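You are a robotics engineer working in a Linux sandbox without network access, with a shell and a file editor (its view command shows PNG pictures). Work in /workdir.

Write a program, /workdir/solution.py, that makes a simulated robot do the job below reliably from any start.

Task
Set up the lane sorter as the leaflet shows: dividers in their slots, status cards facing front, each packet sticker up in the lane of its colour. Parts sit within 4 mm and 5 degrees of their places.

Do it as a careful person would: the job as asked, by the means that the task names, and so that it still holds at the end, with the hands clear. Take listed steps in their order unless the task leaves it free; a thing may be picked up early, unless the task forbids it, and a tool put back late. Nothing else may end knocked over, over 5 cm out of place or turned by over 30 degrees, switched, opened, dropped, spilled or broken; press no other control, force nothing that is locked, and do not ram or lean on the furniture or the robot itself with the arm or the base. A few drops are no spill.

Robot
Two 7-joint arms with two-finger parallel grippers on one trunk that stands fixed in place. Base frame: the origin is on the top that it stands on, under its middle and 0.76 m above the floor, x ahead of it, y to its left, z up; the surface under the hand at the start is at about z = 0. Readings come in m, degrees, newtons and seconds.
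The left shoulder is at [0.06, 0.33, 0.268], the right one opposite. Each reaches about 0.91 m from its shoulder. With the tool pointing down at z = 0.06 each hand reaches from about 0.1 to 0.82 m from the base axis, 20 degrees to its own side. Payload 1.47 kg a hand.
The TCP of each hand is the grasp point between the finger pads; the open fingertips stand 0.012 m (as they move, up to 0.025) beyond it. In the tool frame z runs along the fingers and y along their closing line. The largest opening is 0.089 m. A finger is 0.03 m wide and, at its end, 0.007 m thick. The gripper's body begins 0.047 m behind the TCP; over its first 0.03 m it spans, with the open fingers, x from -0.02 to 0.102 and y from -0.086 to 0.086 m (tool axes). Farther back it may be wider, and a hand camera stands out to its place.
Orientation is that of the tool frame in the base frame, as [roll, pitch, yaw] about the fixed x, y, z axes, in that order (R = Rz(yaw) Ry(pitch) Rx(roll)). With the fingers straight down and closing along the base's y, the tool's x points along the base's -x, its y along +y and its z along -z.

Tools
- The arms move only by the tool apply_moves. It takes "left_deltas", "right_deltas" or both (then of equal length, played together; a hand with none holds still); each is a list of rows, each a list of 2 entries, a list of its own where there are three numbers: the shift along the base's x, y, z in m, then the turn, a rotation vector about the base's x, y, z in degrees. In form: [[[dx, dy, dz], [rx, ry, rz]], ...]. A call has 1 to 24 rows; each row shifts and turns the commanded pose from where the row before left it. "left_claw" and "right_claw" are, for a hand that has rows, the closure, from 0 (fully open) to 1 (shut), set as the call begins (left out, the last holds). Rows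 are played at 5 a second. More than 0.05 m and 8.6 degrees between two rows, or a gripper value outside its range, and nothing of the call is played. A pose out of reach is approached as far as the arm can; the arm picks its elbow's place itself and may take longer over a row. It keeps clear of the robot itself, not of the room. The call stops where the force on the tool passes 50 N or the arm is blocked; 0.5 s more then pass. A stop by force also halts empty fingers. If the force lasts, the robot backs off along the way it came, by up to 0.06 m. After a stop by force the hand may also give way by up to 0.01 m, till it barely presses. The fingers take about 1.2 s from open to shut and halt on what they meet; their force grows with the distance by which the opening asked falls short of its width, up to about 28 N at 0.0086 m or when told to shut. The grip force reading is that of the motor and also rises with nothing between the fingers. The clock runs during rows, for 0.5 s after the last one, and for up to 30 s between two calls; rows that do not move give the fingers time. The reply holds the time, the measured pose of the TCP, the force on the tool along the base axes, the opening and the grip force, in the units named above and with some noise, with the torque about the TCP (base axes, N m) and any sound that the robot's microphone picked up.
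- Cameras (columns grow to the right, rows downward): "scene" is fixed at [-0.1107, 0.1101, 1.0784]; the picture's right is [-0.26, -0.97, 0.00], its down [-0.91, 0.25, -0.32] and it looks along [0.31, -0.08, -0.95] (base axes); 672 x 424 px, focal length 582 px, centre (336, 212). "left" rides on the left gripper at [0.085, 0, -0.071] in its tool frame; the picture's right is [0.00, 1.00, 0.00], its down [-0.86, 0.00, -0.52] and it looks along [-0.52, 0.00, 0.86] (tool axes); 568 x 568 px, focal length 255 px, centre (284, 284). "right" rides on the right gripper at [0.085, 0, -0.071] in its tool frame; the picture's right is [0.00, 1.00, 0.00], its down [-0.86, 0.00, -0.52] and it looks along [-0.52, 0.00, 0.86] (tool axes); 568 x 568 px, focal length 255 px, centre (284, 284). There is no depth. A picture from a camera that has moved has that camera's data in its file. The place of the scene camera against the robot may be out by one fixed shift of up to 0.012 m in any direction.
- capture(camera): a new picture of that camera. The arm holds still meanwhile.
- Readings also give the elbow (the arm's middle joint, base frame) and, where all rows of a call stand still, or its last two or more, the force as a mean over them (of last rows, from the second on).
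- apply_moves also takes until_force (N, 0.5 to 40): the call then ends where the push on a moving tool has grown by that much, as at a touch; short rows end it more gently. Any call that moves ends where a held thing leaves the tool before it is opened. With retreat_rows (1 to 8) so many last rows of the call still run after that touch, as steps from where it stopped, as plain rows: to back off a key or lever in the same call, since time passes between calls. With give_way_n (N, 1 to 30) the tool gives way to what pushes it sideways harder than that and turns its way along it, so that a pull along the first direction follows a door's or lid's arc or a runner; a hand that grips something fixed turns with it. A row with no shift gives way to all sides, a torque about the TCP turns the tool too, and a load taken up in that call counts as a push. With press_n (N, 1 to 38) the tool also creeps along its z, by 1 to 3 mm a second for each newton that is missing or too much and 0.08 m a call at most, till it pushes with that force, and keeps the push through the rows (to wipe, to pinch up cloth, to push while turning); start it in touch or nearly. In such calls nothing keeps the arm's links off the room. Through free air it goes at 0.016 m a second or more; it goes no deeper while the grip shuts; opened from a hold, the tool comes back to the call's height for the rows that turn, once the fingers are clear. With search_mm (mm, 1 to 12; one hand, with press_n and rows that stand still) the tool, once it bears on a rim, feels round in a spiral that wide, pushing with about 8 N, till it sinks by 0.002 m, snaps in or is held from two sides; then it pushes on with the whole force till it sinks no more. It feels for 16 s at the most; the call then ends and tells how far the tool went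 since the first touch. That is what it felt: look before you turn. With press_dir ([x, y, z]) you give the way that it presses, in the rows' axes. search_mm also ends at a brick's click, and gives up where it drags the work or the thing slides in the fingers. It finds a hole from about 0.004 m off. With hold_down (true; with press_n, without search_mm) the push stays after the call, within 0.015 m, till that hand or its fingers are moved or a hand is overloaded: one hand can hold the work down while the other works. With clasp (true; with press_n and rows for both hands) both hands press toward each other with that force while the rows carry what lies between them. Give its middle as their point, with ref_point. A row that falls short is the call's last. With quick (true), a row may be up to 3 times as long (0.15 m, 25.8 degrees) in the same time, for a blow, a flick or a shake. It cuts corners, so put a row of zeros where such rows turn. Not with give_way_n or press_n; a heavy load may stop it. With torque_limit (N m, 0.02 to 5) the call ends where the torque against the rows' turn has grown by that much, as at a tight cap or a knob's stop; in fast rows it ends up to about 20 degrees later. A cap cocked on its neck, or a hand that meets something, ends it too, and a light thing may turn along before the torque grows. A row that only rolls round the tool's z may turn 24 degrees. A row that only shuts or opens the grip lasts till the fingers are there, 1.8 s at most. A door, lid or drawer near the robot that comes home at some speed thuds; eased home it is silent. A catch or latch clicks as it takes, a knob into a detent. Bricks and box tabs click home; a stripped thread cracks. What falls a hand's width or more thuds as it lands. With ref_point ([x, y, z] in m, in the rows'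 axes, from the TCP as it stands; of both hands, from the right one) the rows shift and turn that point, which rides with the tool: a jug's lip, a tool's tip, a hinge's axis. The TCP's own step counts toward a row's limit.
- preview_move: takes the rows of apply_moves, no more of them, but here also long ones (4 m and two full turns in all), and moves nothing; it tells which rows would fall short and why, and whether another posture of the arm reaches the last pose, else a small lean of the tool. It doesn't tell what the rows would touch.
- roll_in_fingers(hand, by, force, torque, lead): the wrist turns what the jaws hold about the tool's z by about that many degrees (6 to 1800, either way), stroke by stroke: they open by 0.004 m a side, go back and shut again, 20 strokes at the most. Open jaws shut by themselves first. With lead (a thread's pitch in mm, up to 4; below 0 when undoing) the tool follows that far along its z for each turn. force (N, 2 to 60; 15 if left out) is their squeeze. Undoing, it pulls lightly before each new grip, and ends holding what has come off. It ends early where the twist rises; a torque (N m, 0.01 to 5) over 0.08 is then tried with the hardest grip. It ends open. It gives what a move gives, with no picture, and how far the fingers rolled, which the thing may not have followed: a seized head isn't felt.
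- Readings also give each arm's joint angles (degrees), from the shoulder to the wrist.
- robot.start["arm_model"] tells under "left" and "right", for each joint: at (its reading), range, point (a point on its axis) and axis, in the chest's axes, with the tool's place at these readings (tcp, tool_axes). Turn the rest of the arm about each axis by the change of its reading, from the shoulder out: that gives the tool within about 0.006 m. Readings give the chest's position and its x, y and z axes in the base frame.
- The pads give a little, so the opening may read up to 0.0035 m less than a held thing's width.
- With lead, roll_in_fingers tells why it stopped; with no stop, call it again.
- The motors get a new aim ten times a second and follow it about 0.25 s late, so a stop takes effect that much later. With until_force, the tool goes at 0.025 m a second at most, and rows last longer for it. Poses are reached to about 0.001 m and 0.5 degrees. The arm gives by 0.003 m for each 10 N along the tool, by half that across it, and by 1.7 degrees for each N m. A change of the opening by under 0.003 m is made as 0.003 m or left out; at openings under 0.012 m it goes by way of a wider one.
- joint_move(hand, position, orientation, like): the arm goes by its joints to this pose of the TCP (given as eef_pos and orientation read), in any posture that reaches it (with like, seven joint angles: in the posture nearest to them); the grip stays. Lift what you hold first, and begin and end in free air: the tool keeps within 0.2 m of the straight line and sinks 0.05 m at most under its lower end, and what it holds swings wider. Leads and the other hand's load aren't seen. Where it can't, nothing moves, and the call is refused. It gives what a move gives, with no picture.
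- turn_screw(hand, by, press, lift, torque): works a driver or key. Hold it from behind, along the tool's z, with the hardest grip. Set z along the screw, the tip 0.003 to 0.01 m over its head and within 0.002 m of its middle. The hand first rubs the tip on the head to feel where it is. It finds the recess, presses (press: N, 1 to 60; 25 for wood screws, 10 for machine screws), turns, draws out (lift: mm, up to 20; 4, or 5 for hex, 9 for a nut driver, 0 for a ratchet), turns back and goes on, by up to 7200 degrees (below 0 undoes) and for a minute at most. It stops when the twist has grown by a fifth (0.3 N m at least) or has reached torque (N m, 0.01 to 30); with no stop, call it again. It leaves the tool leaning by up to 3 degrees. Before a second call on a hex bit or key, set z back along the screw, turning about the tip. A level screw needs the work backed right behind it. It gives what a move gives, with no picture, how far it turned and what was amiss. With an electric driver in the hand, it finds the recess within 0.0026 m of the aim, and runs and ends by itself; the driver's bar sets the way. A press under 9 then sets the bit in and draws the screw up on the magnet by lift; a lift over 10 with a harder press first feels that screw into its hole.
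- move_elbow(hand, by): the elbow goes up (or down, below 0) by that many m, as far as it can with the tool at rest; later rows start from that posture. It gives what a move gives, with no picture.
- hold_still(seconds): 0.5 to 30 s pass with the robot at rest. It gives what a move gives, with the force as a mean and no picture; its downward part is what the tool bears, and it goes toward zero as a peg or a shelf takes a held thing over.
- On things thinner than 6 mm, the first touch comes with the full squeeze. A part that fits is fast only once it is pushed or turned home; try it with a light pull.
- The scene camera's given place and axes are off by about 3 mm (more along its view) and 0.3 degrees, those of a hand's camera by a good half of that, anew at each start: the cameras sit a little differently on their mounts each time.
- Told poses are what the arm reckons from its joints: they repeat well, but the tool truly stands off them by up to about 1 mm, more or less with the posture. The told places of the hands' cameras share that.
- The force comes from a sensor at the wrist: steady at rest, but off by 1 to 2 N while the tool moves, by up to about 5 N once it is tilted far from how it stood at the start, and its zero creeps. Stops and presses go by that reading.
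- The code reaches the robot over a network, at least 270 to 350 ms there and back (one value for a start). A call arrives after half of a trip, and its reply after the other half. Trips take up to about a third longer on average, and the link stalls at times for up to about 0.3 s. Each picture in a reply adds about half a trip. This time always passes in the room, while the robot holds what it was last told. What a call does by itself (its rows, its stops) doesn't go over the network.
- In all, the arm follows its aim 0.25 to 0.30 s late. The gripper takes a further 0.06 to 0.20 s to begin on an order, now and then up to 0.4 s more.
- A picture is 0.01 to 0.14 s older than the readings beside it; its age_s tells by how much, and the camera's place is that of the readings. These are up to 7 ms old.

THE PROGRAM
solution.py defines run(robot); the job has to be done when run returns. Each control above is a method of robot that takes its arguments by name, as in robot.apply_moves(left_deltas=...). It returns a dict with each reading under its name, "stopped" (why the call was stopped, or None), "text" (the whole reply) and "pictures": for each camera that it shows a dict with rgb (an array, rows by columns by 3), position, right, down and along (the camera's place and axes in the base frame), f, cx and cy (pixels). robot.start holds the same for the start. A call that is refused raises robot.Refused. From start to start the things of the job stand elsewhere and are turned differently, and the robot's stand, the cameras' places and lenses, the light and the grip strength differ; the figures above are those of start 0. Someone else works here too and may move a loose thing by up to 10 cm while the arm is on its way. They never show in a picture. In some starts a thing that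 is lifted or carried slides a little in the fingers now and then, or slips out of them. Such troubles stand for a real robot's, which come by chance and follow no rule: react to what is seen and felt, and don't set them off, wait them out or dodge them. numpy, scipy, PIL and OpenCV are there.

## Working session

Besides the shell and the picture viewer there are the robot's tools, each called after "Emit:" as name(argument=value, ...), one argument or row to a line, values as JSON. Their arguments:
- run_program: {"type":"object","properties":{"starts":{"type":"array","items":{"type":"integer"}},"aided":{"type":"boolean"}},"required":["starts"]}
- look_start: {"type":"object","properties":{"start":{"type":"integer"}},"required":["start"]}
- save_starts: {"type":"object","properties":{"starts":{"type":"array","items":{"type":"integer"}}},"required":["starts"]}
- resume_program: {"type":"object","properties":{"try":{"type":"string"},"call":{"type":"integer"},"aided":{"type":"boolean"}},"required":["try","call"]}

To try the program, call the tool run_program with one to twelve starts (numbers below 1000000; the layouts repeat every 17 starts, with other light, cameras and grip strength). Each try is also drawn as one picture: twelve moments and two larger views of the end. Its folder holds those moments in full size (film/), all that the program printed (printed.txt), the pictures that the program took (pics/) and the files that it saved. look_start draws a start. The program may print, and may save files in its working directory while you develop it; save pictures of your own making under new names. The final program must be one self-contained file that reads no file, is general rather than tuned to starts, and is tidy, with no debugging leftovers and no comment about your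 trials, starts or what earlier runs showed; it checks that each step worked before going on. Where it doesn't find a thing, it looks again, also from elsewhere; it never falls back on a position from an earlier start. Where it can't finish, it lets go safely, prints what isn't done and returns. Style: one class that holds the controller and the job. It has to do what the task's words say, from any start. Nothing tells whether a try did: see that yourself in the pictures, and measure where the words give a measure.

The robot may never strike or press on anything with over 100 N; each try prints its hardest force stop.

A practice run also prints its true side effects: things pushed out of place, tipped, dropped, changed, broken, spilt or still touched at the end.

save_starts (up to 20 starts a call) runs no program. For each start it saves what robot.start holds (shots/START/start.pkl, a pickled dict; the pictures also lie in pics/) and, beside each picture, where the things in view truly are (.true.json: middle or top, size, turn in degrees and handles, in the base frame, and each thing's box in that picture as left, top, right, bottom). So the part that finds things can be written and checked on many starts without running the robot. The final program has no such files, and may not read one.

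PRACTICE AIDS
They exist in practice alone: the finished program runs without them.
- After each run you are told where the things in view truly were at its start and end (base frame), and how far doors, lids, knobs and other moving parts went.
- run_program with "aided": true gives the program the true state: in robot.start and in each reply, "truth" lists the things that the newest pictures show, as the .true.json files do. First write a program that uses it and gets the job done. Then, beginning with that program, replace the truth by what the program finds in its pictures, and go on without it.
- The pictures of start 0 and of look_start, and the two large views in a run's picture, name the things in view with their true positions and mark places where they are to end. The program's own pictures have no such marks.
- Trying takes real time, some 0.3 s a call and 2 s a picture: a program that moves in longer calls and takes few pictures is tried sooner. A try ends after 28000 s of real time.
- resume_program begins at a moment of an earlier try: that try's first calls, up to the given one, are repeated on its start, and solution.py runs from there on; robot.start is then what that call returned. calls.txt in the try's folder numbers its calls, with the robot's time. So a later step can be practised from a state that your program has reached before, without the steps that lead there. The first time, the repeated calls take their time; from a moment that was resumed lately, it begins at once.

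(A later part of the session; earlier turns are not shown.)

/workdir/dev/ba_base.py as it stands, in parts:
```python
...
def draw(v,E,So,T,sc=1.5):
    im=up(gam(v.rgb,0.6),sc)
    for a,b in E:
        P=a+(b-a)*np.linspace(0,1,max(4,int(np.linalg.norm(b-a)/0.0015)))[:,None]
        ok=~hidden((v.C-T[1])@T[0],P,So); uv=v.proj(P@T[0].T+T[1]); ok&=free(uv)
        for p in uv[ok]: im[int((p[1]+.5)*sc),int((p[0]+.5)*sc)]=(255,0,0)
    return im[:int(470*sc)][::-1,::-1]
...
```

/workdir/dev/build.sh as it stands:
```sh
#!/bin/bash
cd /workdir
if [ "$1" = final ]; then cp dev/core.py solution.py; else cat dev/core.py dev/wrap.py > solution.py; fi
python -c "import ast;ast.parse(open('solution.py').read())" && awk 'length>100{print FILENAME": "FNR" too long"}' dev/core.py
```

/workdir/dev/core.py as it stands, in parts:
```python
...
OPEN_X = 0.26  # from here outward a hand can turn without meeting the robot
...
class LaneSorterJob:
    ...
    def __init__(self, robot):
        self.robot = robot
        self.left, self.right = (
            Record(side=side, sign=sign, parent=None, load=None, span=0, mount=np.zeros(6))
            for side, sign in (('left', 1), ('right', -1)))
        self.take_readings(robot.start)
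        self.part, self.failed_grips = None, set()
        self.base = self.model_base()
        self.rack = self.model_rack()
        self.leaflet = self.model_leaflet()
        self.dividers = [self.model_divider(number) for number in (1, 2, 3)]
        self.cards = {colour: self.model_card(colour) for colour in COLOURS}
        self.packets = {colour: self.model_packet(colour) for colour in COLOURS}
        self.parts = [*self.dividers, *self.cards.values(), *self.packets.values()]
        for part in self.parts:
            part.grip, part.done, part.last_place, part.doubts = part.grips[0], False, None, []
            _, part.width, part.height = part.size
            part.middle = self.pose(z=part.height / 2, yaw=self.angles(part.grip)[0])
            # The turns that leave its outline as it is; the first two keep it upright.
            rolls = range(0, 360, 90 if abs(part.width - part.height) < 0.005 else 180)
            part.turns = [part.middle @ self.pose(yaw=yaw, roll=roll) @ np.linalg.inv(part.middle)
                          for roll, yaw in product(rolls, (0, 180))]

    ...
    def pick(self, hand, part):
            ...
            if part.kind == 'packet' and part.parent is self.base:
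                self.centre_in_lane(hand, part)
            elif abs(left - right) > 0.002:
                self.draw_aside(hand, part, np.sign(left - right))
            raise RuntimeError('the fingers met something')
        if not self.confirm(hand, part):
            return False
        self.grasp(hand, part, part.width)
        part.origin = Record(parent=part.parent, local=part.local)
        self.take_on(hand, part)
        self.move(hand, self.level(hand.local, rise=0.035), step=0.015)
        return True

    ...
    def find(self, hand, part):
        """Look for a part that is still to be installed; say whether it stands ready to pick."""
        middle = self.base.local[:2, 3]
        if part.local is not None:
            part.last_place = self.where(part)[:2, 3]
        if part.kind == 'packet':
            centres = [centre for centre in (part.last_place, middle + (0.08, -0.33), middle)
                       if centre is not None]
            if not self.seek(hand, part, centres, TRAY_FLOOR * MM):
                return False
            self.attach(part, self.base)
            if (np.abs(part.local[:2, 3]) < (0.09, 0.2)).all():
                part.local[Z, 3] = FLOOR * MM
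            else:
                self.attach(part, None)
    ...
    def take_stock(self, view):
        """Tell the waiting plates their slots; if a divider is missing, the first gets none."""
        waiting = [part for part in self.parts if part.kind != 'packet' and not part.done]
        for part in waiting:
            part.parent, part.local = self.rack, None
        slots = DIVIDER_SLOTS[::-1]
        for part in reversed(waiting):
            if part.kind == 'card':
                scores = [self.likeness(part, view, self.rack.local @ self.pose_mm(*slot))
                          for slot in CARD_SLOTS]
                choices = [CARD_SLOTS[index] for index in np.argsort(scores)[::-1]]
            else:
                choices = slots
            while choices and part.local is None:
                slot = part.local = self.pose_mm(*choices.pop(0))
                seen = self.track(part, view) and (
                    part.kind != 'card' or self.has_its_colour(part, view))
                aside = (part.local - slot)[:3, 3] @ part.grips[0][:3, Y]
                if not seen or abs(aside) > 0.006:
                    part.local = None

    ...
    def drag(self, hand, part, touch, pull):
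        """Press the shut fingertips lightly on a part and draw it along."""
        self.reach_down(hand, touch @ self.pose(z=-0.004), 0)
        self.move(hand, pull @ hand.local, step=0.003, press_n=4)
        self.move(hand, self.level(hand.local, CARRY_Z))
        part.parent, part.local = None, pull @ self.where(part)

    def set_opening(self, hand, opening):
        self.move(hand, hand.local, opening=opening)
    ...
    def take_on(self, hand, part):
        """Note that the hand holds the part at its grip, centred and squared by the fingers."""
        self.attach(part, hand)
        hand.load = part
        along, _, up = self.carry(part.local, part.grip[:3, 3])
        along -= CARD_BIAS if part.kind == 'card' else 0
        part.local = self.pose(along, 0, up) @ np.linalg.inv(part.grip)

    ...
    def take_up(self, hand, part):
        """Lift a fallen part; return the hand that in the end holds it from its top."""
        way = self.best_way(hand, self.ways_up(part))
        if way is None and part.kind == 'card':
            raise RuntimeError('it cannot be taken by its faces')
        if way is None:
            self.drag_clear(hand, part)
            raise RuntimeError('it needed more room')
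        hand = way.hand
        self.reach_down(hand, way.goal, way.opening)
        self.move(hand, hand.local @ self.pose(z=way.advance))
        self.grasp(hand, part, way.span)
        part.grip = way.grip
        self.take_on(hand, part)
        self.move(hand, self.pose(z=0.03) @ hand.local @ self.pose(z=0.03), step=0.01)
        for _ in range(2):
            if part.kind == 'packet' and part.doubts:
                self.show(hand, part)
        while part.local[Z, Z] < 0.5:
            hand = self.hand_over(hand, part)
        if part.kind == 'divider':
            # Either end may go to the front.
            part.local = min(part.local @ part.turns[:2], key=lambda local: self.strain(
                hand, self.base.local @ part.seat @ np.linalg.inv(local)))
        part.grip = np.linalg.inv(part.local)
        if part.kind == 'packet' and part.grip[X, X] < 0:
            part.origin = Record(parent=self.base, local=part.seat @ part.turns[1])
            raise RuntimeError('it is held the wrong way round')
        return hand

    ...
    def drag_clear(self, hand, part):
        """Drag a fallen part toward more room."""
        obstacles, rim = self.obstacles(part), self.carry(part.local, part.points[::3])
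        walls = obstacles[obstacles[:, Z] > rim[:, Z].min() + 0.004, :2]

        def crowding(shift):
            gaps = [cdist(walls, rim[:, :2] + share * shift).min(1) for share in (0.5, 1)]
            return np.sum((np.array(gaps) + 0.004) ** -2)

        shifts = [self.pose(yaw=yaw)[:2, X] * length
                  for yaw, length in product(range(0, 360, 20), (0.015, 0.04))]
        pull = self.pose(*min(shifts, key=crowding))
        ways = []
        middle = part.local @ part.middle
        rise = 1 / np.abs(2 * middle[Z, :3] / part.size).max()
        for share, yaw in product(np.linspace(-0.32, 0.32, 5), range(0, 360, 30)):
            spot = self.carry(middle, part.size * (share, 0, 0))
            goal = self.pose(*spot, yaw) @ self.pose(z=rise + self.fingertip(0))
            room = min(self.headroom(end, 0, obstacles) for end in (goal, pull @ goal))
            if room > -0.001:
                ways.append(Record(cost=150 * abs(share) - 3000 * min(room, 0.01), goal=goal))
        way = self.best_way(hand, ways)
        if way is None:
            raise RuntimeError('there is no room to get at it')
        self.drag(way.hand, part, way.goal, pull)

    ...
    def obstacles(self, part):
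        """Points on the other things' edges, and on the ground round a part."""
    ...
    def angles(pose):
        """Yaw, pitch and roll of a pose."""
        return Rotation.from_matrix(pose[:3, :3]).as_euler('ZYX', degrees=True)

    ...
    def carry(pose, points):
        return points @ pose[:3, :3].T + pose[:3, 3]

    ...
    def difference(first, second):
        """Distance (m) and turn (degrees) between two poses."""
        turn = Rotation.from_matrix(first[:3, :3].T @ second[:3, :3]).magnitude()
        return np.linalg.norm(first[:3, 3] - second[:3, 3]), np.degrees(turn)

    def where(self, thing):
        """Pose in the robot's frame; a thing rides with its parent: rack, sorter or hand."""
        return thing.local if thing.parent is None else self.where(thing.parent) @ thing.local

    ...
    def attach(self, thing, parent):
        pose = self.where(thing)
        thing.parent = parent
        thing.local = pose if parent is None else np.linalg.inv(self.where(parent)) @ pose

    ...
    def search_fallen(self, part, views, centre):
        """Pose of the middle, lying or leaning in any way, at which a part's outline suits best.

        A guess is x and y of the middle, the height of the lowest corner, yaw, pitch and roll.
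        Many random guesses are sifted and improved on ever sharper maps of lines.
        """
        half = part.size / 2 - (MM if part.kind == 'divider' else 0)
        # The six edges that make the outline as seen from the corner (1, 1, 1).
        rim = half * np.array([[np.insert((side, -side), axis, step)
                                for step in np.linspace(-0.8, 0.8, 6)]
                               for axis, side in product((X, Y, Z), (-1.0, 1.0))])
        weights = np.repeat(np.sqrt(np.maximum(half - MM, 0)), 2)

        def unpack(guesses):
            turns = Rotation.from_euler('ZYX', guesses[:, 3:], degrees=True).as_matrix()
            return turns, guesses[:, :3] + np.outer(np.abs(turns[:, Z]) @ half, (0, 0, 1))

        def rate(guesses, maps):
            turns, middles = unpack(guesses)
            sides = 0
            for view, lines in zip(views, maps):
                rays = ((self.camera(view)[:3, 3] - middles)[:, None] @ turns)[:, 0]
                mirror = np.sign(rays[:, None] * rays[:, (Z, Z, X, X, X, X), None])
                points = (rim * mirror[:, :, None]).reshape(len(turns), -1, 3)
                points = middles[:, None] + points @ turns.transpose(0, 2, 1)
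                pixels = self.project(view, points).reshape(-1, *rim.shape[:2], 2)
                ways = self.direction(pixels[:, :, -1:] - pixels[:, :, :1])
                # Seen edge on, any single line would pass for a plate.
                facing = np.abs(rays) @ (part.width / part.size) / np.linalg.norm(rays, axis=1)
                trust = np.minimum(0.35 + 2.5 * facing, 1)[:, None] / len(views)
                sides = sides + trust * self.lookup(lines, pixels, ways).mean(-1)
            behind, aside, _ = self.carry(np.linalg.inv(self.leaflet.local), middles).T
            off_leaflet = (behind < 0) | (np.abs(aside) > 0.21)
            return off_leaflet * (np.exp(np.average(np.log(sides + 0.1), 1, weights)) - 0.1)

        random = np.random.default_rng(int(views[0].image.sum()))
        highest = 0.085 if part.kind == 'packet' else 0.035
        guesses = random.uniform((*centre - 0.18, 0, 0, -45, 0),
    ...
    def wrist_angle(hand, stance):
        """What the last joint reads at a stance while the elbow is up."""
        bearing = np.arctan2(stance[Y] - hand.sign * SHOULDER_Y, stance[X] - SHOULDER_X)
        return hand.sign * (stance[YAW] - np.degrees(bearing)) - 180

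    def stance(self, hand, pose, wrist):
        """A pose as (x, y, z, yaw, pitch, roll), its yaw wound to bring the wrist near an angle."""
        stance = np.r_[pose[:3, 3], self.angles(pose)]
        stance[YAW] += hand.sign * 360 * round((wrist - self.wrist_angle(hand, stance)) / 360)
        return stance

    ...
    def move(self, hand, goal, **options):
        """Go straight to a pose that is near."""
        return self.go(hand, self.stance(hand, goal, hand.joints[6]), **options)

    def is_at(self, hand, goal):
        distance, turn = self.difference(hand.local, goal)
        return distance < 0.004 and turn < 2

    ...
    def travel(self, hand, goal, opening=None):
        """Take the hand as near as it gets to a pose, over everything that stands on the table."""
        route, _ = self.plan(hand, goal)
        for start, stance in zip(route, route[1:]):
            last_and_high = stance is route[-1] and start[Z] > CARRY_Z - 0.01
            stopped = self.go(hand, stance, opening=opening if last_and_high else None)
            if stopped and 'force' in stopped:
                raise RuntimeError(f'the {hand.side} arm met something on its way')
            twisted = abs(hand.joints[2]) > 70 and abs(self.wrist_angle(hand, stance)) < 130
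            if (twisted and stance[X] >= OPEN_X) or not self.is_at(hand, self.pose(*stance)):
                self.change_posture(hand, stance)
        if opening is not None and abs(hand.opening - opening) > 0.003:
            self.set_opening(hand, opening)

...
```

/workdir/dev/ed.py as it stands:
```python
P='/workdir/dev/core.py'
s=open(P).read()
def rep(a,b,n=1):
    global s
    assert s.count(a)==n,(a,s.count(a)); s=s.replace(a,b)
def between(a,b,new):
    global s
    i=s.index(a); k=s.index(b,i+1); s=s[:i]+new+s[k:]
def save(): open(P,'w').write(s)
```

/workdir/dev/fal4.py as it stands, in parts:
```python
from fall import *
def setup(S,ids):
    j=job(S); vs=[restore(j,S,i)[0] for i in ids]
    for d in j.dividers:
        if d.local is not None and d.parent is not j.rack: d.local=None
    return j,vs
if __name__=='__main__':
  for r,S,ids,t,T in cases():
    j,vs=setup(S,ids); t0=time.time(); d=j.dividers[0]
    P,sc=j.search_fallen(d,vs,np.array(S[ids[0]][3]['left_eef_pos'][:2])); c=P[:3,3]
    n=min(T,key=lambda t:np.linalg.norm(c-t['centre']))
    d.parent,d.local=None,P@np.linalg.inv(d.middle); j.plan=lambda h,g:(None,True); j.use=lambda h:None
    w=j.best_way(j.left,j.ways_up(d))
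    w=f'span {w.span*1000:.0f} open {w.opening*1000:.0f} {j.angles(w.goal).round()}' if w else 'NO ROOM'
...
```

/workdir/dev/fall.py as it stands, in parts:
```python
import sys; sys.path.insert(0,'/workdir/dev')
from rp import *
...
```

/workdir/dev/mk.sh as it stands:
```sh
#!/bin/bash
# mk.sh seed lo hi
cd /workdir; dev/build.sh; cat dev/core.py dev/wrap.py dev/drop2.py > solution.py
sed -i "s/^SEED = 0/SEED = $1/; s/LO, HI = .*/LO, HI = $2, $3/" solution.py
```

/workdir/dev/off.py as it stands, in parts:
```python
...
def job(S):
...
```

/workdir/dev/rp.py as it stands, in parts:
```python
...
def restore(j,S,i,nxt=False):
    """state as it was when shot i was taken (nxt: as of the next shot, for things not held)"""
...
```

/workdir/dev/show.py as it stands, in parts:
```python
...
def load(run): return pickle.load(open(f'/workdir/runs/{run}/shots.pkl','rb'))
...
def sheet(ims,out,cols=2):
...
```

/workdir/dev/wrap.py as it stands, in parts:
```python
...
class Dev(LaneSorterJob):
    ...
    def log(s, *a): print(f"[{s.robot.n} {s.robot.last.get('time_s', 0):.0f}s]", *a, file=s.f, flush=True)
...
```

```bash
cd /workdir/dev; python fal4.py > /tmp/before.txt 2>&1; python - <<'E'
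import ed; from ed import *
rep("""        if part.local is not None:
            part.last_place = self.where(part)[:2, 3]
        if part.kind == 'packet':""","""        if part.last_place is None and part.local is not None:
            part.last_place = self.where(part)[:2, 3]
        if part.kind == 'packet':""")
rep("""            part.last_place = self.where(part)[:2, 3]
            part.origin = Record(parent=part.parent, local=part.local)
            return True""","""            part.origin = Record(parent=part.parent, local=part.local)
            return True""")
rep("""        pose = self.where(thing)
        thing.parent = parent
        thing.local = pose if""","""        \"\"\"Let a part ride with another parent from now on, and remember where that was.\"\"\"
        pose = self.where(thing)
        thing.parent, thing.last_place = parent, pose[:2, 3]
        thing.local = pose if""")
rep("""                if not seen or abs(aside) > 0.006:
                    part.local = None""","""                if not seen or abs(aside) > 0.006 or self.difference(part.local, slot)[1] > 3:
                    part.local = None""")
rep("""            twisted = abs(hand.joints[2]) > 70 and abs(self.wrist_angle(hand, stance)) < 130
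            if (twisted and stance[X] >= OPEN_X) or not self.is_at(hand, self.pose(*stance)):""",
"""            elbow_out = hand.joints[1] < -80 or abs(hand.joints[2]) > 70
            roomy = stance[X] >= OPEN_X and abs(self.wrist_angle(hand, stance)) < 130
            if (elbow_out and roomy) or not self.is_at(hand, self.pose(*stance)):""")
# lines that run on
rep("""        rim = half * np.array([[np.insert((side, -side), axis, step)
                                for step in np.linspace(-0.8, 0.8, 6)]
                               for axis, side in product((X, Y, Z), (-1.0, 1.0))])
""","""        rim = half * np.array([[np.insert((side, -side), axis, step)
                                for step in np.linspace(-0.8, 0.8, 6)]
                               for axis, side in product((X, Y, Z), (-1.0, 1.0))])
        # Where both long edges run on past an end, they are those of some longer thing.
        beyond = [rim[:2] * (0.25, 1, 1) + (1.35 * end * half[X], 0, 0) for end in (-1, 1)]
        rim = np.concatenate([rim, *beyond])
""")
rep("rays[:, (Z, Z, X, X, X, X), None])","rays[:, (Z, Z, X, X, X, X, Z, Z, Z, Z), None])")
rep("""            return off_leaflet * (np.exp(np.average(np.log(sides + 0.1), 1, weights)) - 0.1)
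""","""            ending = np.minimum(1.25 - sides[:, 6:].reshape(-1, 2, 2).min(2).max(1), 1) ** 2
            match = np.exp(np.average(np.log(sides[:, :6] + 0.1), 1, weights)) - 0.1
            return off_leaflet * ending * match
""")
save()
E
python fal4.py > /tmp/after.txt 2>&1; paste -d'\n' /tmp/before.txt /tmp/after.txt | cut -c1-100
cat > t5.py <<'E'
from rp import *
run=sys.argv[1]; S=load(run)
for i in map(int,sys.argv[2:]):
    j=job(S); vs=[restore(j,S,k)[0] for k in (i,i+1,i+2)]
    d=[d for d in j.dividers if not d.done][0]; d.local=None
    t0=time.time();P,sc=j.search_fallen(d,vs,np.array(S[i][3]['left_eef_pos'][:2])); print(run,i,round(sc,2),(P[:3,3]*1000).round(),j.angles(P).round(),round(time.time()-t0))
E
python t5.py 042_start14 18 64 67 110 113 122 133
```

```text
0 13 0.77 [-1.2 -1.3 -2.7] new tilt 86/90 NO ROOM 4.8s
0 13 0.77 [-1.2 -1.2 -3.2] new tilt 90/90 NO ROOM 7.9s
0 19 0.77 [-1.5 -0.7 -0.8] new tilt 90/90 span 65 open 79 [-24.  12.   0.] 4.8s
0 19 0.77 [-1.7 -0.6 -1.4] new tilt 90/90 span 65 open 79 [-24.  12.  -0.] 7.6s
0 25 0.70 [ 1.  -2.3 -0.6] old tilt 90/90 span 65 open 79 [-23.  12.  -0.] 5.0s
0 25 0.70 [ 1.  -2.3 -0.6] old tilt 90/90 span 65 open 79 [-23.  13.  -0.] 7.8s
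1 13 0.57 [-0.3  0.5  1.1] new tilt 33/34 span 3 open 17 [ 1.  0. 33.] 5.0s
1 13 0.57 [-0.5  0.5  1.4] new tilt 33/34 span 3 open 17 [ 1.  0. 33.] 7.9s
1 19 0.73 [-0.2 -0.4 -1.2] new tilt 90/90 span 65 open 79 [83.  0. -0.] 5.1s
1 19 0.73 [-0.1 -0.2 -0.8] new tilt 90/90 span 65 open 79 [83.  0. -0.] 8.3s
1 25 0.68 [0.  0.5 0.6] new tilt 75/76 span 65 open 79 [163.  10. -15.] 5.4s
1 25 0.68 [0.  0.3 0.2] new tilt 74/76 span 65 open 79 [163.  10. -16.] 8.4s
2 13 0.70 [ 0.1  0.7 -1.1] new tilt 90/84 span 65 open 79 [42.  9.  0.] 5.5s
2 13 0.70 [-0.2  0.6 -1.5] new tilt 90/84 span 65 open 79 [42.  9. -0.] 8.1s
2 19 0.69 [ 0.9 -0.2 -0. ] old tilt 82/84 span 65 open 79 [42.  8.  8.] 5.6s
2 19 0.69 [ 0.9 -0.4 -0.3] old tilt 82/84 span 65 open 79 [42.  8.  8.] 7.3s
2 25 0.63 [ 1.  -0.6 -1. ] new tilt 86/87 span 65 open 75 [ 35. -14.   4.] 5.5s
2 25 0.63 [ 1.  -0.4 -0.4] new tilt 90/87 span 65 open 79 [-145.   14.   -0.] 7.5s
3 13 0.45 [ 0.8  0.1 -1.4] new tilt 90/90 NO ROOM 5.5s
3 13 0.45 [ 1.   0.  -1.5] new tilt 90/90 NO ROOM 7.4s
3 19 0.27 [103.3 232.6  62.8] old tilt 30/90 span 3 open 9 [ 73.  25. -30.] 5.5s
3 19 0.27 [119.7 143.6  93.2] old tilt 0/90 span 3 open 17 [-53.  40.  -0.] 7.7s
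3 25 0.77 [ 0.   0.3 -1.5] old tilt 71/72 span 65 open 79 [-163.   -6.   19.] 5.4s
3 25 0.77 [ 0.1  0.3 -1.4] old tilt 70/72 span 65 open 79 [-164.   -6.   20.] 7.7s
5 13 0.58 [ 0.1 -0.2  1.1] new tilt 35/36 span 3 open 17 [-4.  0. 35.] 5.4s
5 13 0.57 [ 0.5 -0.2 -0.1] new tilt 35/36 span 3 open 17 [-3.  0. 35.] 7.3s
5 19 0.75 [ 0.4  0.  -0.7] new tilt 75/77 span 65 open 79 [-12.   7. -15.] 5.2s
5 19 0.75 [ 0.5  0.2 -0.7] new tilt 75/77 span 65 open 79 [-12.   6. -15.] 7.3s
5 25 0.69 [-0.2 -0.8 -0.5] new tilt 78/80 span 65 open 79 [37.  9. 12.] 5.4s
5 25 0.69 [ 0.3 -0.5 -0.5] new tilt 78/80 span 65 open 79 [37. 10. 12.] 7.3s
7 13 0.71 [-0.2 -0.6  0.7] new tilt 81/83 span 65 open 79 [102.  12.  -9.] 5.3s
7 13 0.71 [-0.1 -0.3  0.9] new tilt 80/83 span 65 open 79 [102.  13. -10.] 7.3s
7 19 0.60 [ 0.9  0.2 -0.4] new tilt 90/87 span 65 open 79 [176.  18.  -0.] 5.2s
7 19 0.60 [ 0.7  0.2 -0.5] new tilt 90/87 span 65 open 79 [176.  19.  -0.] 7.2s
7 25 0.61 [0.7 0.3 1.5] new tilt 41/42 span 3 open 9 [179.   0. -41.] 5.5s
7 25 0.61 [0.7 0.4 1.4] new tilt 41/42 span 3 open 9 [179.   0. -41.] 7.0s
8 13 0.49 [ 2.8 -2.8  3. ] new tilt 90/89 span 65 open 75 [132.  23.  -0.] 4.8s
8 13 0.49 [ 2.8 -2.7  2.8] new tilt 90/89 span 65 open 75 [132.  23.  -0.] 7.0s
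8 19 0.67 [ 0.1 -0.1  0.1] new tilt 90/90 span 65 open 79 [-85.   0.   0.] 5.1s
8 19 0.67 [ 0.1 -0.3 -0.5] new tilt 90/90 span 65 open 79 [-86.   0.  -0.] 7.1s
8 25 0.74 [-0.3 -0.1 -0.3] new tilt 70/72 NO ROOM 5.5s
8 25 0.74 [-0.2 -0.1 -0.7] new tilt 70/72 NO ROOM 7.3s
9 13 0.64 [ 0.7  0.8 -0.1] new tilt 90/90 span 65 open 79 [-142.   12.   -0.] 5.8s
9 13 0.64 [0.7 0.8 0.3] new tilt 90/90 span 65 open 79 [-142.   13.   -0.] 7.1s
9 19 0.61 [1.  1.  0.2] old tilt 90/90 span 65 open 79 [-143.   13.   -0.] 5.7s
9 19 0.61 [ 1.   1.4 -0.2] old tilt 90/90 span 65 open 79 [-143.   12.   -0.] 7.1s
9 25 0.51 [ 127.6 -312.3    1.2] old tilt 78/59 span 65 open 79 [-180.    0.  -12.] 5.3s
9 25 0.47 [ 143.3 -327.7  -34.7] old tilt 90/59 span 65 open 79 [-178.    5.   -0.] 7.4s
042_start14 18 0.68 [273. 247.  76.] [145.  47.  62.] 7
042_start14 64 0.51 [228.  97.  22.] [26. -6. 90.] 7
042_start14 67 0.58 [228.  97.  21.] [25. -7. 85.] 7
042_start14 110 0.31 [243. 526.  38.] [  2.   5. -16.] 7
042_start14 113 0.37 [243. 519.  47.] [-2. -7. -5.] 7
042_start14 122 0.41 [248. 515.  55.] [-2.  0. -9.] 7
042_start14 133 0.67 [ 179. -175.   16.] [116.   0.  90.] 7
```

```bash
cd /workdir/dev; cat > t6.py <<'E'
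from rp import *
run=sys.argv[1]; S=load(run); ims=[]
for i in map(int,sys.argv[2:]):
    j=job(S); vs=[restore(j,S,k)[0] for k in (i,i+1,i+2)]
    d=[d for d in j.dividers if not d.done][0]; d.local=None
    P,sc=j.search_fallen(d,vs,np.array(S[i][3]['left_eef_pos'][:2])); d.parent,d.local=None,P@np.linalg.inv(d.middle)
    ims+=[tag(draw(j,v,[d],1),f'{i} {sc:.2f}') for v in vs]
sheet(ims,'/workdir/view/a.png',3)
E
python t6.py 042_start14 122
```

```text
(no output)
```

View /workdir/view/a.png

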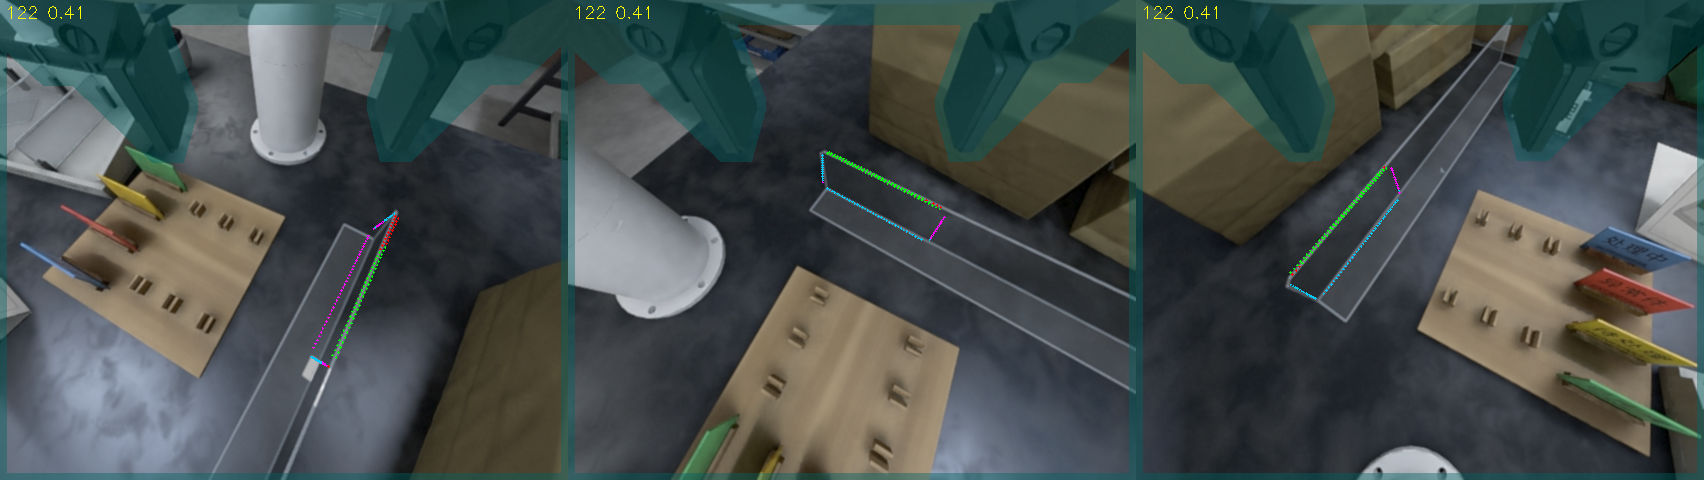

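```bash
cd /workdir/dev; python - <<'E'
import ed; from ed import *
rep("""        # Where both long edges run on past an end, they are those of some longer thing.
        beyond = [rim[:2] * (0.25, 1, 1) + (1.35 * end * half[X], 0, 0) for end in (-1, 1)]
        rim = np.concatenate([rim, *beyond])
""","")
rep("rays[:, (Z, Z, X, X, X, X, Z, Z, Z, Z), None])","rays[:, (Z, Z, X, X, X, X), None])")
rep("""            off_leaflet = (behind < 0) | (np.abs(aside) > 0.21)
            ending = np.minimum(1.25 - sides[:, 6:].reshape(-1, 2, 2).min(2).max(1), 1) ** 2
            match = np.exp(np.average(np.log(sides[:, :6] + 0.1), 1, weights)) - 0.1
            return off_leaflet * ending * match
""","""            past_rack = self.carry(np.linalg.inv(self.rack.local), middles)[:, Y] > 0.15
            # The leaflet's drawings and the clear plates beyond the rack look much like parts.
            allowed = ~past_rack & ((behind < 0) | (np.abs(aside) > 0.21))
            return allowed * (np.exp(np.average(np.log(sides + 0.1), 1, weights)) - 0.1)
""")
rep("""        part.grip = way.grip
        self.take_on(hand, part)
        self.move(hand, self.pose(z=0.03) @ hand.local @ self.pose(z=0.03), step=0.01)
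        for _ in range(2):""","""        home, unloaded = part.origin, hand.burden
        part.grip, part.origin = way.grip, Record(parent=None, local=part.local)
        self.take_on(hand, part)
        self.move(hand, self.pose(z=0.03) @ hand.local @ self.pose(z=0.03), step=0.01)
        if part.kind != 'packet' and hand.burden - unloaded > 1.8:
            raise RuntimeError('the hand has lifted something heavier')
        for _ in range(2):""")
save()
E
grep -h -A4 "way [0-9]* ('" ../runs/0{19,2,42}*/log.txt | head -0; for f in ../runs/02[2-5]*/log.txt; do grep -B3 "> hand_over" $f | grep " go " | tail -n 40 | sed 's/.*gap/gap/; s/ q .*//' | paste -s; done | head -30
```

```text
gap 78.5 F [-0.5 -0.5  0.3]	gap 65.3 F [ 0.2 -0.6  0.3]	gap 65.3 F [-0.4 -0.3 -0.4]
gap 78.8 F [-0.3  0.  -0.9]	gap 65.3 F [-1.2 -0.4  2.5]	gap 65.3 F [-0.3 -0.1 -1.3]

gap 79.2 F [-0.1 -0.2  0.8]	gap 65.3 F [-0.7 -0.3  1.1]	gap 65.3 F [ 0.2 -0.5  0. ]
```

```bash
cd /workdir/dev; python - <<'E'
import ed; from ed import *
rep("""        home, unloaded = part.origin, hand.burden
        part.grip, part.origin = way.grip, Record(parent=None, local=part.local)
""","""        home = part.origin
        part.grip, part.origin = way.grip, Record(parent=None, local=part.local)
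""")
rep("""        if part.kind != 'packet' and hand.burden - unloaded > 1.8:
            raise RuntimeError('the hand has lifted something heavier')
""","")
rep("""        part.grip = np.linalg.inv(part.local)
        if part.kind == 'packet' and""","""        part.grip, part.origin = np.linalg.inv(part.local), home or part.origin
        if part.kind == 'packet' and""")
rep("""            part.grip, part.done, part.last_place, part.doubts = part.grips[0], False, None, []
""","""            part.grip, part.done, part.doubts = part.grips[0], False, []
            part.origin = part.last_place = None
""")
rep("self.part, self.failed_grips = None, set()","self.part, self.failed_grips, self.pulls = None, set(), []")
rep("""        shifts = [self.pose(yaw=yaw)[:2, X] * length
                  for yaw, length in product(range(0, 360, 20), (0.015, 0.04))]
        pull = self.pose(*min(shifts, key=crowding))
        ways = []
        middle = part.local @ part.middle
""","""        shifts = [self.pose(yaw=yaw)[:2, X] * length
                  for yaw, length in product(range(0, 360, 20), (0.015, 0.04))]
        pull = self.pose(*min(shifts, key=lambda shift: (was_tried(shift), crowding(shift))))
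        self.pulls.append((middle, pull[:2, 3] / np.linalg.norm(pull[:2, 3])))
        ways = []
""")
rep("""        walls = obstacles[obstacles[:, Z] > rim[:, Z].min() + 0.004, :2]

""","""        walls = obstacles[obstacles[:, Z] > rim[:, Z].min() + 0.004, :2]
        middle = part.local @ part.middle

        def was_tried(shift):
            return any(heading @ shift > 0.6 * np.linalg.norm(shift)
                       for place, heading in self.pulls if self.difference(place, middle)[0] < 0.005)

""")
rep('"""Drag a fallen part toward more room."""','"""Drag a fallen part toward more room, and not a way that it has already refused."""')
rep("""        part.parent, part.local = None, pull @ self.where(part)
""","""        part.parent, part.local = None, pull @ self.where(part)
        part.last_place = part.local[:2, 3]
""")
save()
E
./mk.sh 5 0.3 1.0
```

```text
dev/core.py: 593 too long
```

Emit:
run_program(
  starts=[11,14,6,12],
  aided=true,
)

```text
start 11: the program ran to its end; ended at 918 s after 598 calls; force stops 0; side effects: none; picture: runs/043_start11/film.png
truly, at the start (base frame, m): lane sorter base middle [0.232, -0.04, 0.053], turned -63.0 degrees; short lane divider middle [0.29, 0.405, 0.042], turned -90.0 degrees; short lane divider middle [0.29, 0.36, 0.042], turned -90.0 degrees; short lane divider middle [0.29, 0.315, 0.042], turned -90.0 degrees; yellow status card middle [0.265, 0.242, 0.039], turned -90.0 degrees; blue status card middle [0.365, 0.242, 0.039], turned -90.0 degrees; green status card middle [0.215, 0.242, 0.039], turned -90.0 degrees; red status card middle [0.315, 0.242, 0.039], turned -90.0 degrees; yellow-stickered packet middle [0.39, -0.432, 0.024], turned -94.0 degrees; blue-stickered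 packet middle [0.241, -0.335, 0.02], turned -94.0 degrees; green-stickered packet middle [0.235, -0.42, 0.022], turned -94.0 degrees; red-stickered packet middle [0.397, -0.346, 0.027], turned -94.0 degrees; lane sorter leaflet middle [0.531, -0.023, 0.133], turned -88.0 degrees; divider rack middle [0.29, 0.31, 0.014], turned -90.0 degrees; status card middle [0.602, 0.378, 0.033], turned -91.0 degrees; pending sign stand middle [0.663, 0.377, 0.026], turned -91.0 degrees
truly, at the end (base frame, m): lane sorter base middle [0.232, -0.04, 0.053], turned -63.0 degrees; short lane divider middle [0.187, 0.044, 0.047], turned -63.0 degrees; short lane divider middle [0.23, -0.04, 0.047], turned 117.0 degrees; short lane divider middle [0.274, -0.125, 0.047], turned -63.0 degrees; yellow status card middle [0.265, 0.242, 0.039], turned -90.0 degrees; blue status card middle [0.365, 0.242, 0.039], turned -90.0 degrees; green status card middle [0.215, 0.242, 0.039], turned -90.0 degrees; red status card middle [0.315, 0.242, 0.039], turned -90.0 degrees; yellow-stickered packet middle [0.39, -0.432, 0.024], turned -94.0 degrees; blue-stickered packet middle [0.241, -0.335, 0.02], turned -94.0 degrees; green-stickered packet middle [0.235, -0.42, 0.022], turned -94.0 degrees; red-stickered packet middle [0.397, -0.346, 0.027], turned -94.0 degrees; lane sorter leaflet middle [0.531, -0.023, 0.133], turned -88.0 degrees; tall carton middle [0.317, 0.745, 0.143], turned -97.0 degrees; divider rack middle [0.29, 0.31, 0.014], turned -90.0 degrees; left end divider middle [0.445, 0.494, 0.045], turned -91.0 degrees
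Lanes from left to right: yellow, blue, green, red
The divider 1: it slipped out of the fingers.
The divider 1: it slipped out of the fingers.
The divider 1: it slipped out of the fingers.
The divider 1: it slipped out of the fingers.
The divider 1: it slipped out of the fingers.
The divider 2: it slipped out of the fingers.
The divider 3: it slipped out of the fingers.

start 14: the program ran to its end; ended at 1856 s after 1120 calls; force stops 0; side effects: none; picture: runs/043_start14/film.png
truly, at the start (base frame, m): lane sorter base middle [0.26, -0.043, 0.053], turned 104.0 degrees; short lane divider middle [0.29, 0.405, 0.042], turned -90.0 degrees; short lane divider middle [0.29, 0.36, 0.042], turned -90.0 degrees; short lane divider middle [0.29, 0.315, 0.042], turned -90.0 degrees; yellow status card middle [0.265, 0.242, 0.039], turned -90.0 degrees; blue status card middle [0.365, 0.242, 0.039], turned -90.0 degrees; green status card middle [0.215, 0.242, 0.039], turned -90.0 degrees; red status card middle [0.315, 0.242, 0.039], turned -90.0 degrees; yellow-stickered packet middle [0.458, -0.431, 0.024], turned -89.0 degrees; blue-stickered packet middle [0.301, -0.347, 0.02], turned -89.0 degrees; green-stickered packet middle [0.302, -0.433, 0.022], turned -89.0 degrees; red-stickered packet middle [0.457, -0.345, 0.027], turned -89.0 degrees; lane sorter leaflet middle [0.529, -0.006, 0.133], turned -94.0 degrees; divider rack middle [0.29, 0.31, 0.014], turned -90.0 degrees; packet tray middle [0.379, -0.389, 0.007], turned -89.0 degrees
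truly, at the end (base frame, m): lane sorter base middle [0.26, -0.043, 0.053], turned 104.0 degrees; short lane divider middle [0.286, -0.135, 0.047], turned 104.0 degrees; short lane divider middle [0.261, -0.043, 0.047], turned -75.0 degrees; short lane divider middle [0.237, 0.049, 0.047], turned 105.0 degrees; yellow status card middle [0.274, 0.243, 0.039], turned -89.0 degrees; blue status card middle [0.374, 0.245, 0.039], turned -89.0 degrees; green status card middle [0.221, 0.242, 0.039], turned -89.0 degrees; red status card middle [0.322, 0.244, 0.039], turned -89.0 degrees; yellow-stickered packet middle [0.458, -0.431, 0.024], turned -89.0 degrees; blue-stickered packet middle [0.301, -0.347, 0.02], turned -89.0 degrees; green-stickered packet middle [0.302, -0.433, 0.022], turned -89.0 degrees; red-stickered packet middle [0.457, -0.345, 0.027], turned -89.0 degrees; lane sorter leaflet middle [0.548, -0.007, 0.133], turned -91.0 degrees; tall carton middle [0.319, 0.749, 0.143], turned -96.0 degrees; packet tray middle [0.379, -0.389, 0.007], turned -89.0 degrees; left end divider middle [0.445, 0.494, 0.045], turned -91.0 degrees
Lanes from left to right: yellow, blue, green, red
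The divider 1: it slipped out of the fingers.
The divider 1: it needed more room.
The divider 1: it needed more room.
The divider 1: it is not to be found.
The divider 1: it needed more room.
The divider 2: it slipped out of the fingers.
The divider 2: it needed more room.
The divider 3: it slipped out of the fingers.
The divider 3: it needed more room.
The divider 3: it needed more room.
The divider 3: it needed more room.
The divider 3: it needed more room.
The divider 3: the grip missed.
The divider 3: the grip missed.
The divider 3: the grip missed.
The divider 3: the grip missed.
The divider 3: the grip missed.
The divider 3 did not come to rest in its seat; lifting it again.
The divider 3 did not come to rest in its seat; lifting it again.

start 6: the program ran to its end; ended at 1267 s after 729 calls; force stops 0; side effects: none; picture: runs/043_start6/film.png
truly, at the start (base frame, m): lane sorter base middle [0.209, -0.049, 0.053], turned -85.0 degrees; short lane divider middle [0.29, 0.405, 0.042], turned -90.0 degrees; short lane divider middle [0.29, 0.36, 0.042], turned -90.0 degrees; short lane divider middle [0.29, 0.315, 0.042], turned -90.0 degrees; yellow status card middle [0.265, 0.242, 0.039], turned -90.0 degrees; blue status card middle [0.365, 0.242, 0.039], turned -90.0 degrees; green status card middle [0.215, 0.242, 0.039], turned -90.0 degrees; red status card middle [0.315, 0.242, 0.039], turned -90.0 degrees; yellow-stickered packet middle [0.408, -0.428, 0.024], turned -88.0 degrees; blue-stickered packet middle [0.249, -0.349, 0.02], turned -88.0 degrees; green-stickered packet middle [0.252, -0.435, 0.022], turned -88.0 degrees; red-stickered packet middle [0.405, -0.342, 0.027], turned -88.0 degrees; lane sorter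 leaflet middle [0.522, -0.031, 0.133], turned -89.0 degrees; divider rack middle [0.29, 0.31, 0.014], turned -90.0 degrees; status card middle [0.602, 0.378, 0.033], turned -91.0 degrees; left end divider middle [0.445, 0.494, 0.045], turned -91.0 degrees
truly, at the end (base frame, m): lane sorter base middle [0.209, -0.049, 0.053], turned -85.0 degrees; short lane divider middle [0.29, 0.405, 0.042], turned -90.0 degrees; short lane divider middle [0.29, 0.36, 0.042], turned -90.0 degrees; short lane divider middle [0.172, -0.065, 0.016], turned 8.0 degrees; yellow status card middle [0.265, 0.242, 0.039], turned -90.0 degrees; blue status card middle [0.365, 0.242, 0.039], turned -90.0 degrees; green status card middle [0.215, 0.242, 0.039], turned -90.0 degrees; red status card middle [0.315, 0.242, 0.039], turned -90.0 degrees; yellow-stickered packet middle [0.408, -0.428, 0.024], turned -88.0 degrees; blue-stickered packet middle [0.249, -0.349, 0.02], turned -88.0 degrees; green-stickered packet middle [0.252, -0.435, 0.022], turned -88.0 degrees; red-stickered packet middle [0.405, -0.342, 0.027], turned -88.0 degrees; lane sorter leaflet middle [0.522, -0.031, 0.133], turned -89.0 degrees; divider rack middle [0.29, 0.31, 0.014], turned -90.0 degrees; status card middle [0.388, -0.585, 0.033], turned -90.0 degrees; status card middle [0.188, -0.585, 0.033], turned -90.0 degrees
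Lanes from left to right: yellow, blue, green, red
The divider 1: it slipped out of the fingers.
The divider 1: the grip missed.
The divider 1: the grip missed.
The divider 1: the grip missed.
The divider 1: the grip missed.
The divider 1: the grip missed.
The divider 1: the grip missed.
The divider 1: the grip missed.
The divider 1: the grip missed.
The divider 1: the grip missed.
The divider 1: the grip missed.
The divider 1: the grip missed.
Stopped the divider 1 will not go to its seat

start 12: the program ran to its end; ended at 618 s after 395 calls; force stops 0; side effects: none; picture: runs/043_start12/film.png
truly, at the start (base frame, m): lane sorter base middle [0.276, -0.091, 0.053], turned -98.0 degrees; short lane divider middle [0.34, 0.355, 0.042], turned -90.0 degrees; short lane divider middle [0.34, 0.31, 0.042], turned -90.0 degrees; short lane divider middle [0.34, 0.265, 0.042], turned -90.0 degrees; yellow status card middle [0.315, 0.192, 0.039], turned -90.0 degrees; blue status card middle [0.415, 0.192, 0.039], turned -90.0 degrees; green status card middle [0.265, 0.192, 0.039], turned -90.0 degrees; red status card middle [0.365, 0.192, 0.039], turned -90.0 degrees; yellow-stickered packet middle [0.41, -0.483, 0.024], turned -97.0 degrees; blue-stickered packet middle [0.266, -0.378, 0.02], turned -97.0 degrees; green-stickered packet middle [0.255, -0.463, 0.022], turned -97.0 degrees; red-stickered packet middle [0.421, -0.398, 0.027], turned -97.0 degrees; lane sorter leaflet middle [0.58, -0.069, 0.133], turned -92.0 degrees; divider rack middle [0.34, 0.26, 0.014], turned -90.0 degrees; packet tray middle [0.338, -0.43, 0.007], turned -97.0 degrees
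truly, at the end (base frame, m): lane sorter base middle [0.276, -0.09, 0.053], turned -98.0 degrees; short lane divider middle [0.29, 0.004, 0.047], turned -99.0 degrees; short lane divider middle [0.276, -0.09, 0.047], turned 82.0 degrees; short lane divider middle [0.262, -0.184, 0.047], turned -98.0 degrees; yellow status card middle [0.314, 0.194, 0.039], turned -91.0 degrees; blue status card middle [0.414, 0.193, 0.039], turned -91.0 degrees; green status card middle [0.264, 0.194, 0.039], turned -91.0 degrees; red status card middle [0.364, 0.193, 0.039], turned -91.0 degrees; yellow-stickered packet middle [0.41, -0.483, 0.024], turned -97.0 degrees; blue-stickered packet middle [0.266, -0.378, 0.02], turned -97.0 degrees; green-stickered packet middle [0.255, -0.463, 0.022], turned -97.0 degrees; red-stickered packet middle [0.421, -0.398, 0.027], turned -97.0 degrees; lane sorter leaflet middle [0.58, -0.069, 0.133], turned -92.0 degrees; tall carton middle [0.367, 0.695, 0.143], turned -97.0 degrees; big yellow-taped carton middle [0.602, 0.697, 0.387], turned -102.0 degrees; divider rack middle [0.34, 0.261, 0.014], turned -91.0 degrees
Lanes from left to right: yellow, blue, green, red
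The divider 1: it slipped out of the fingers.
The divider 2: it slipped out of the fingers.
The divider 3: it slipped out of the fingers.
The divider 3: the grip missed.
The divider 3: it needed more room.
```

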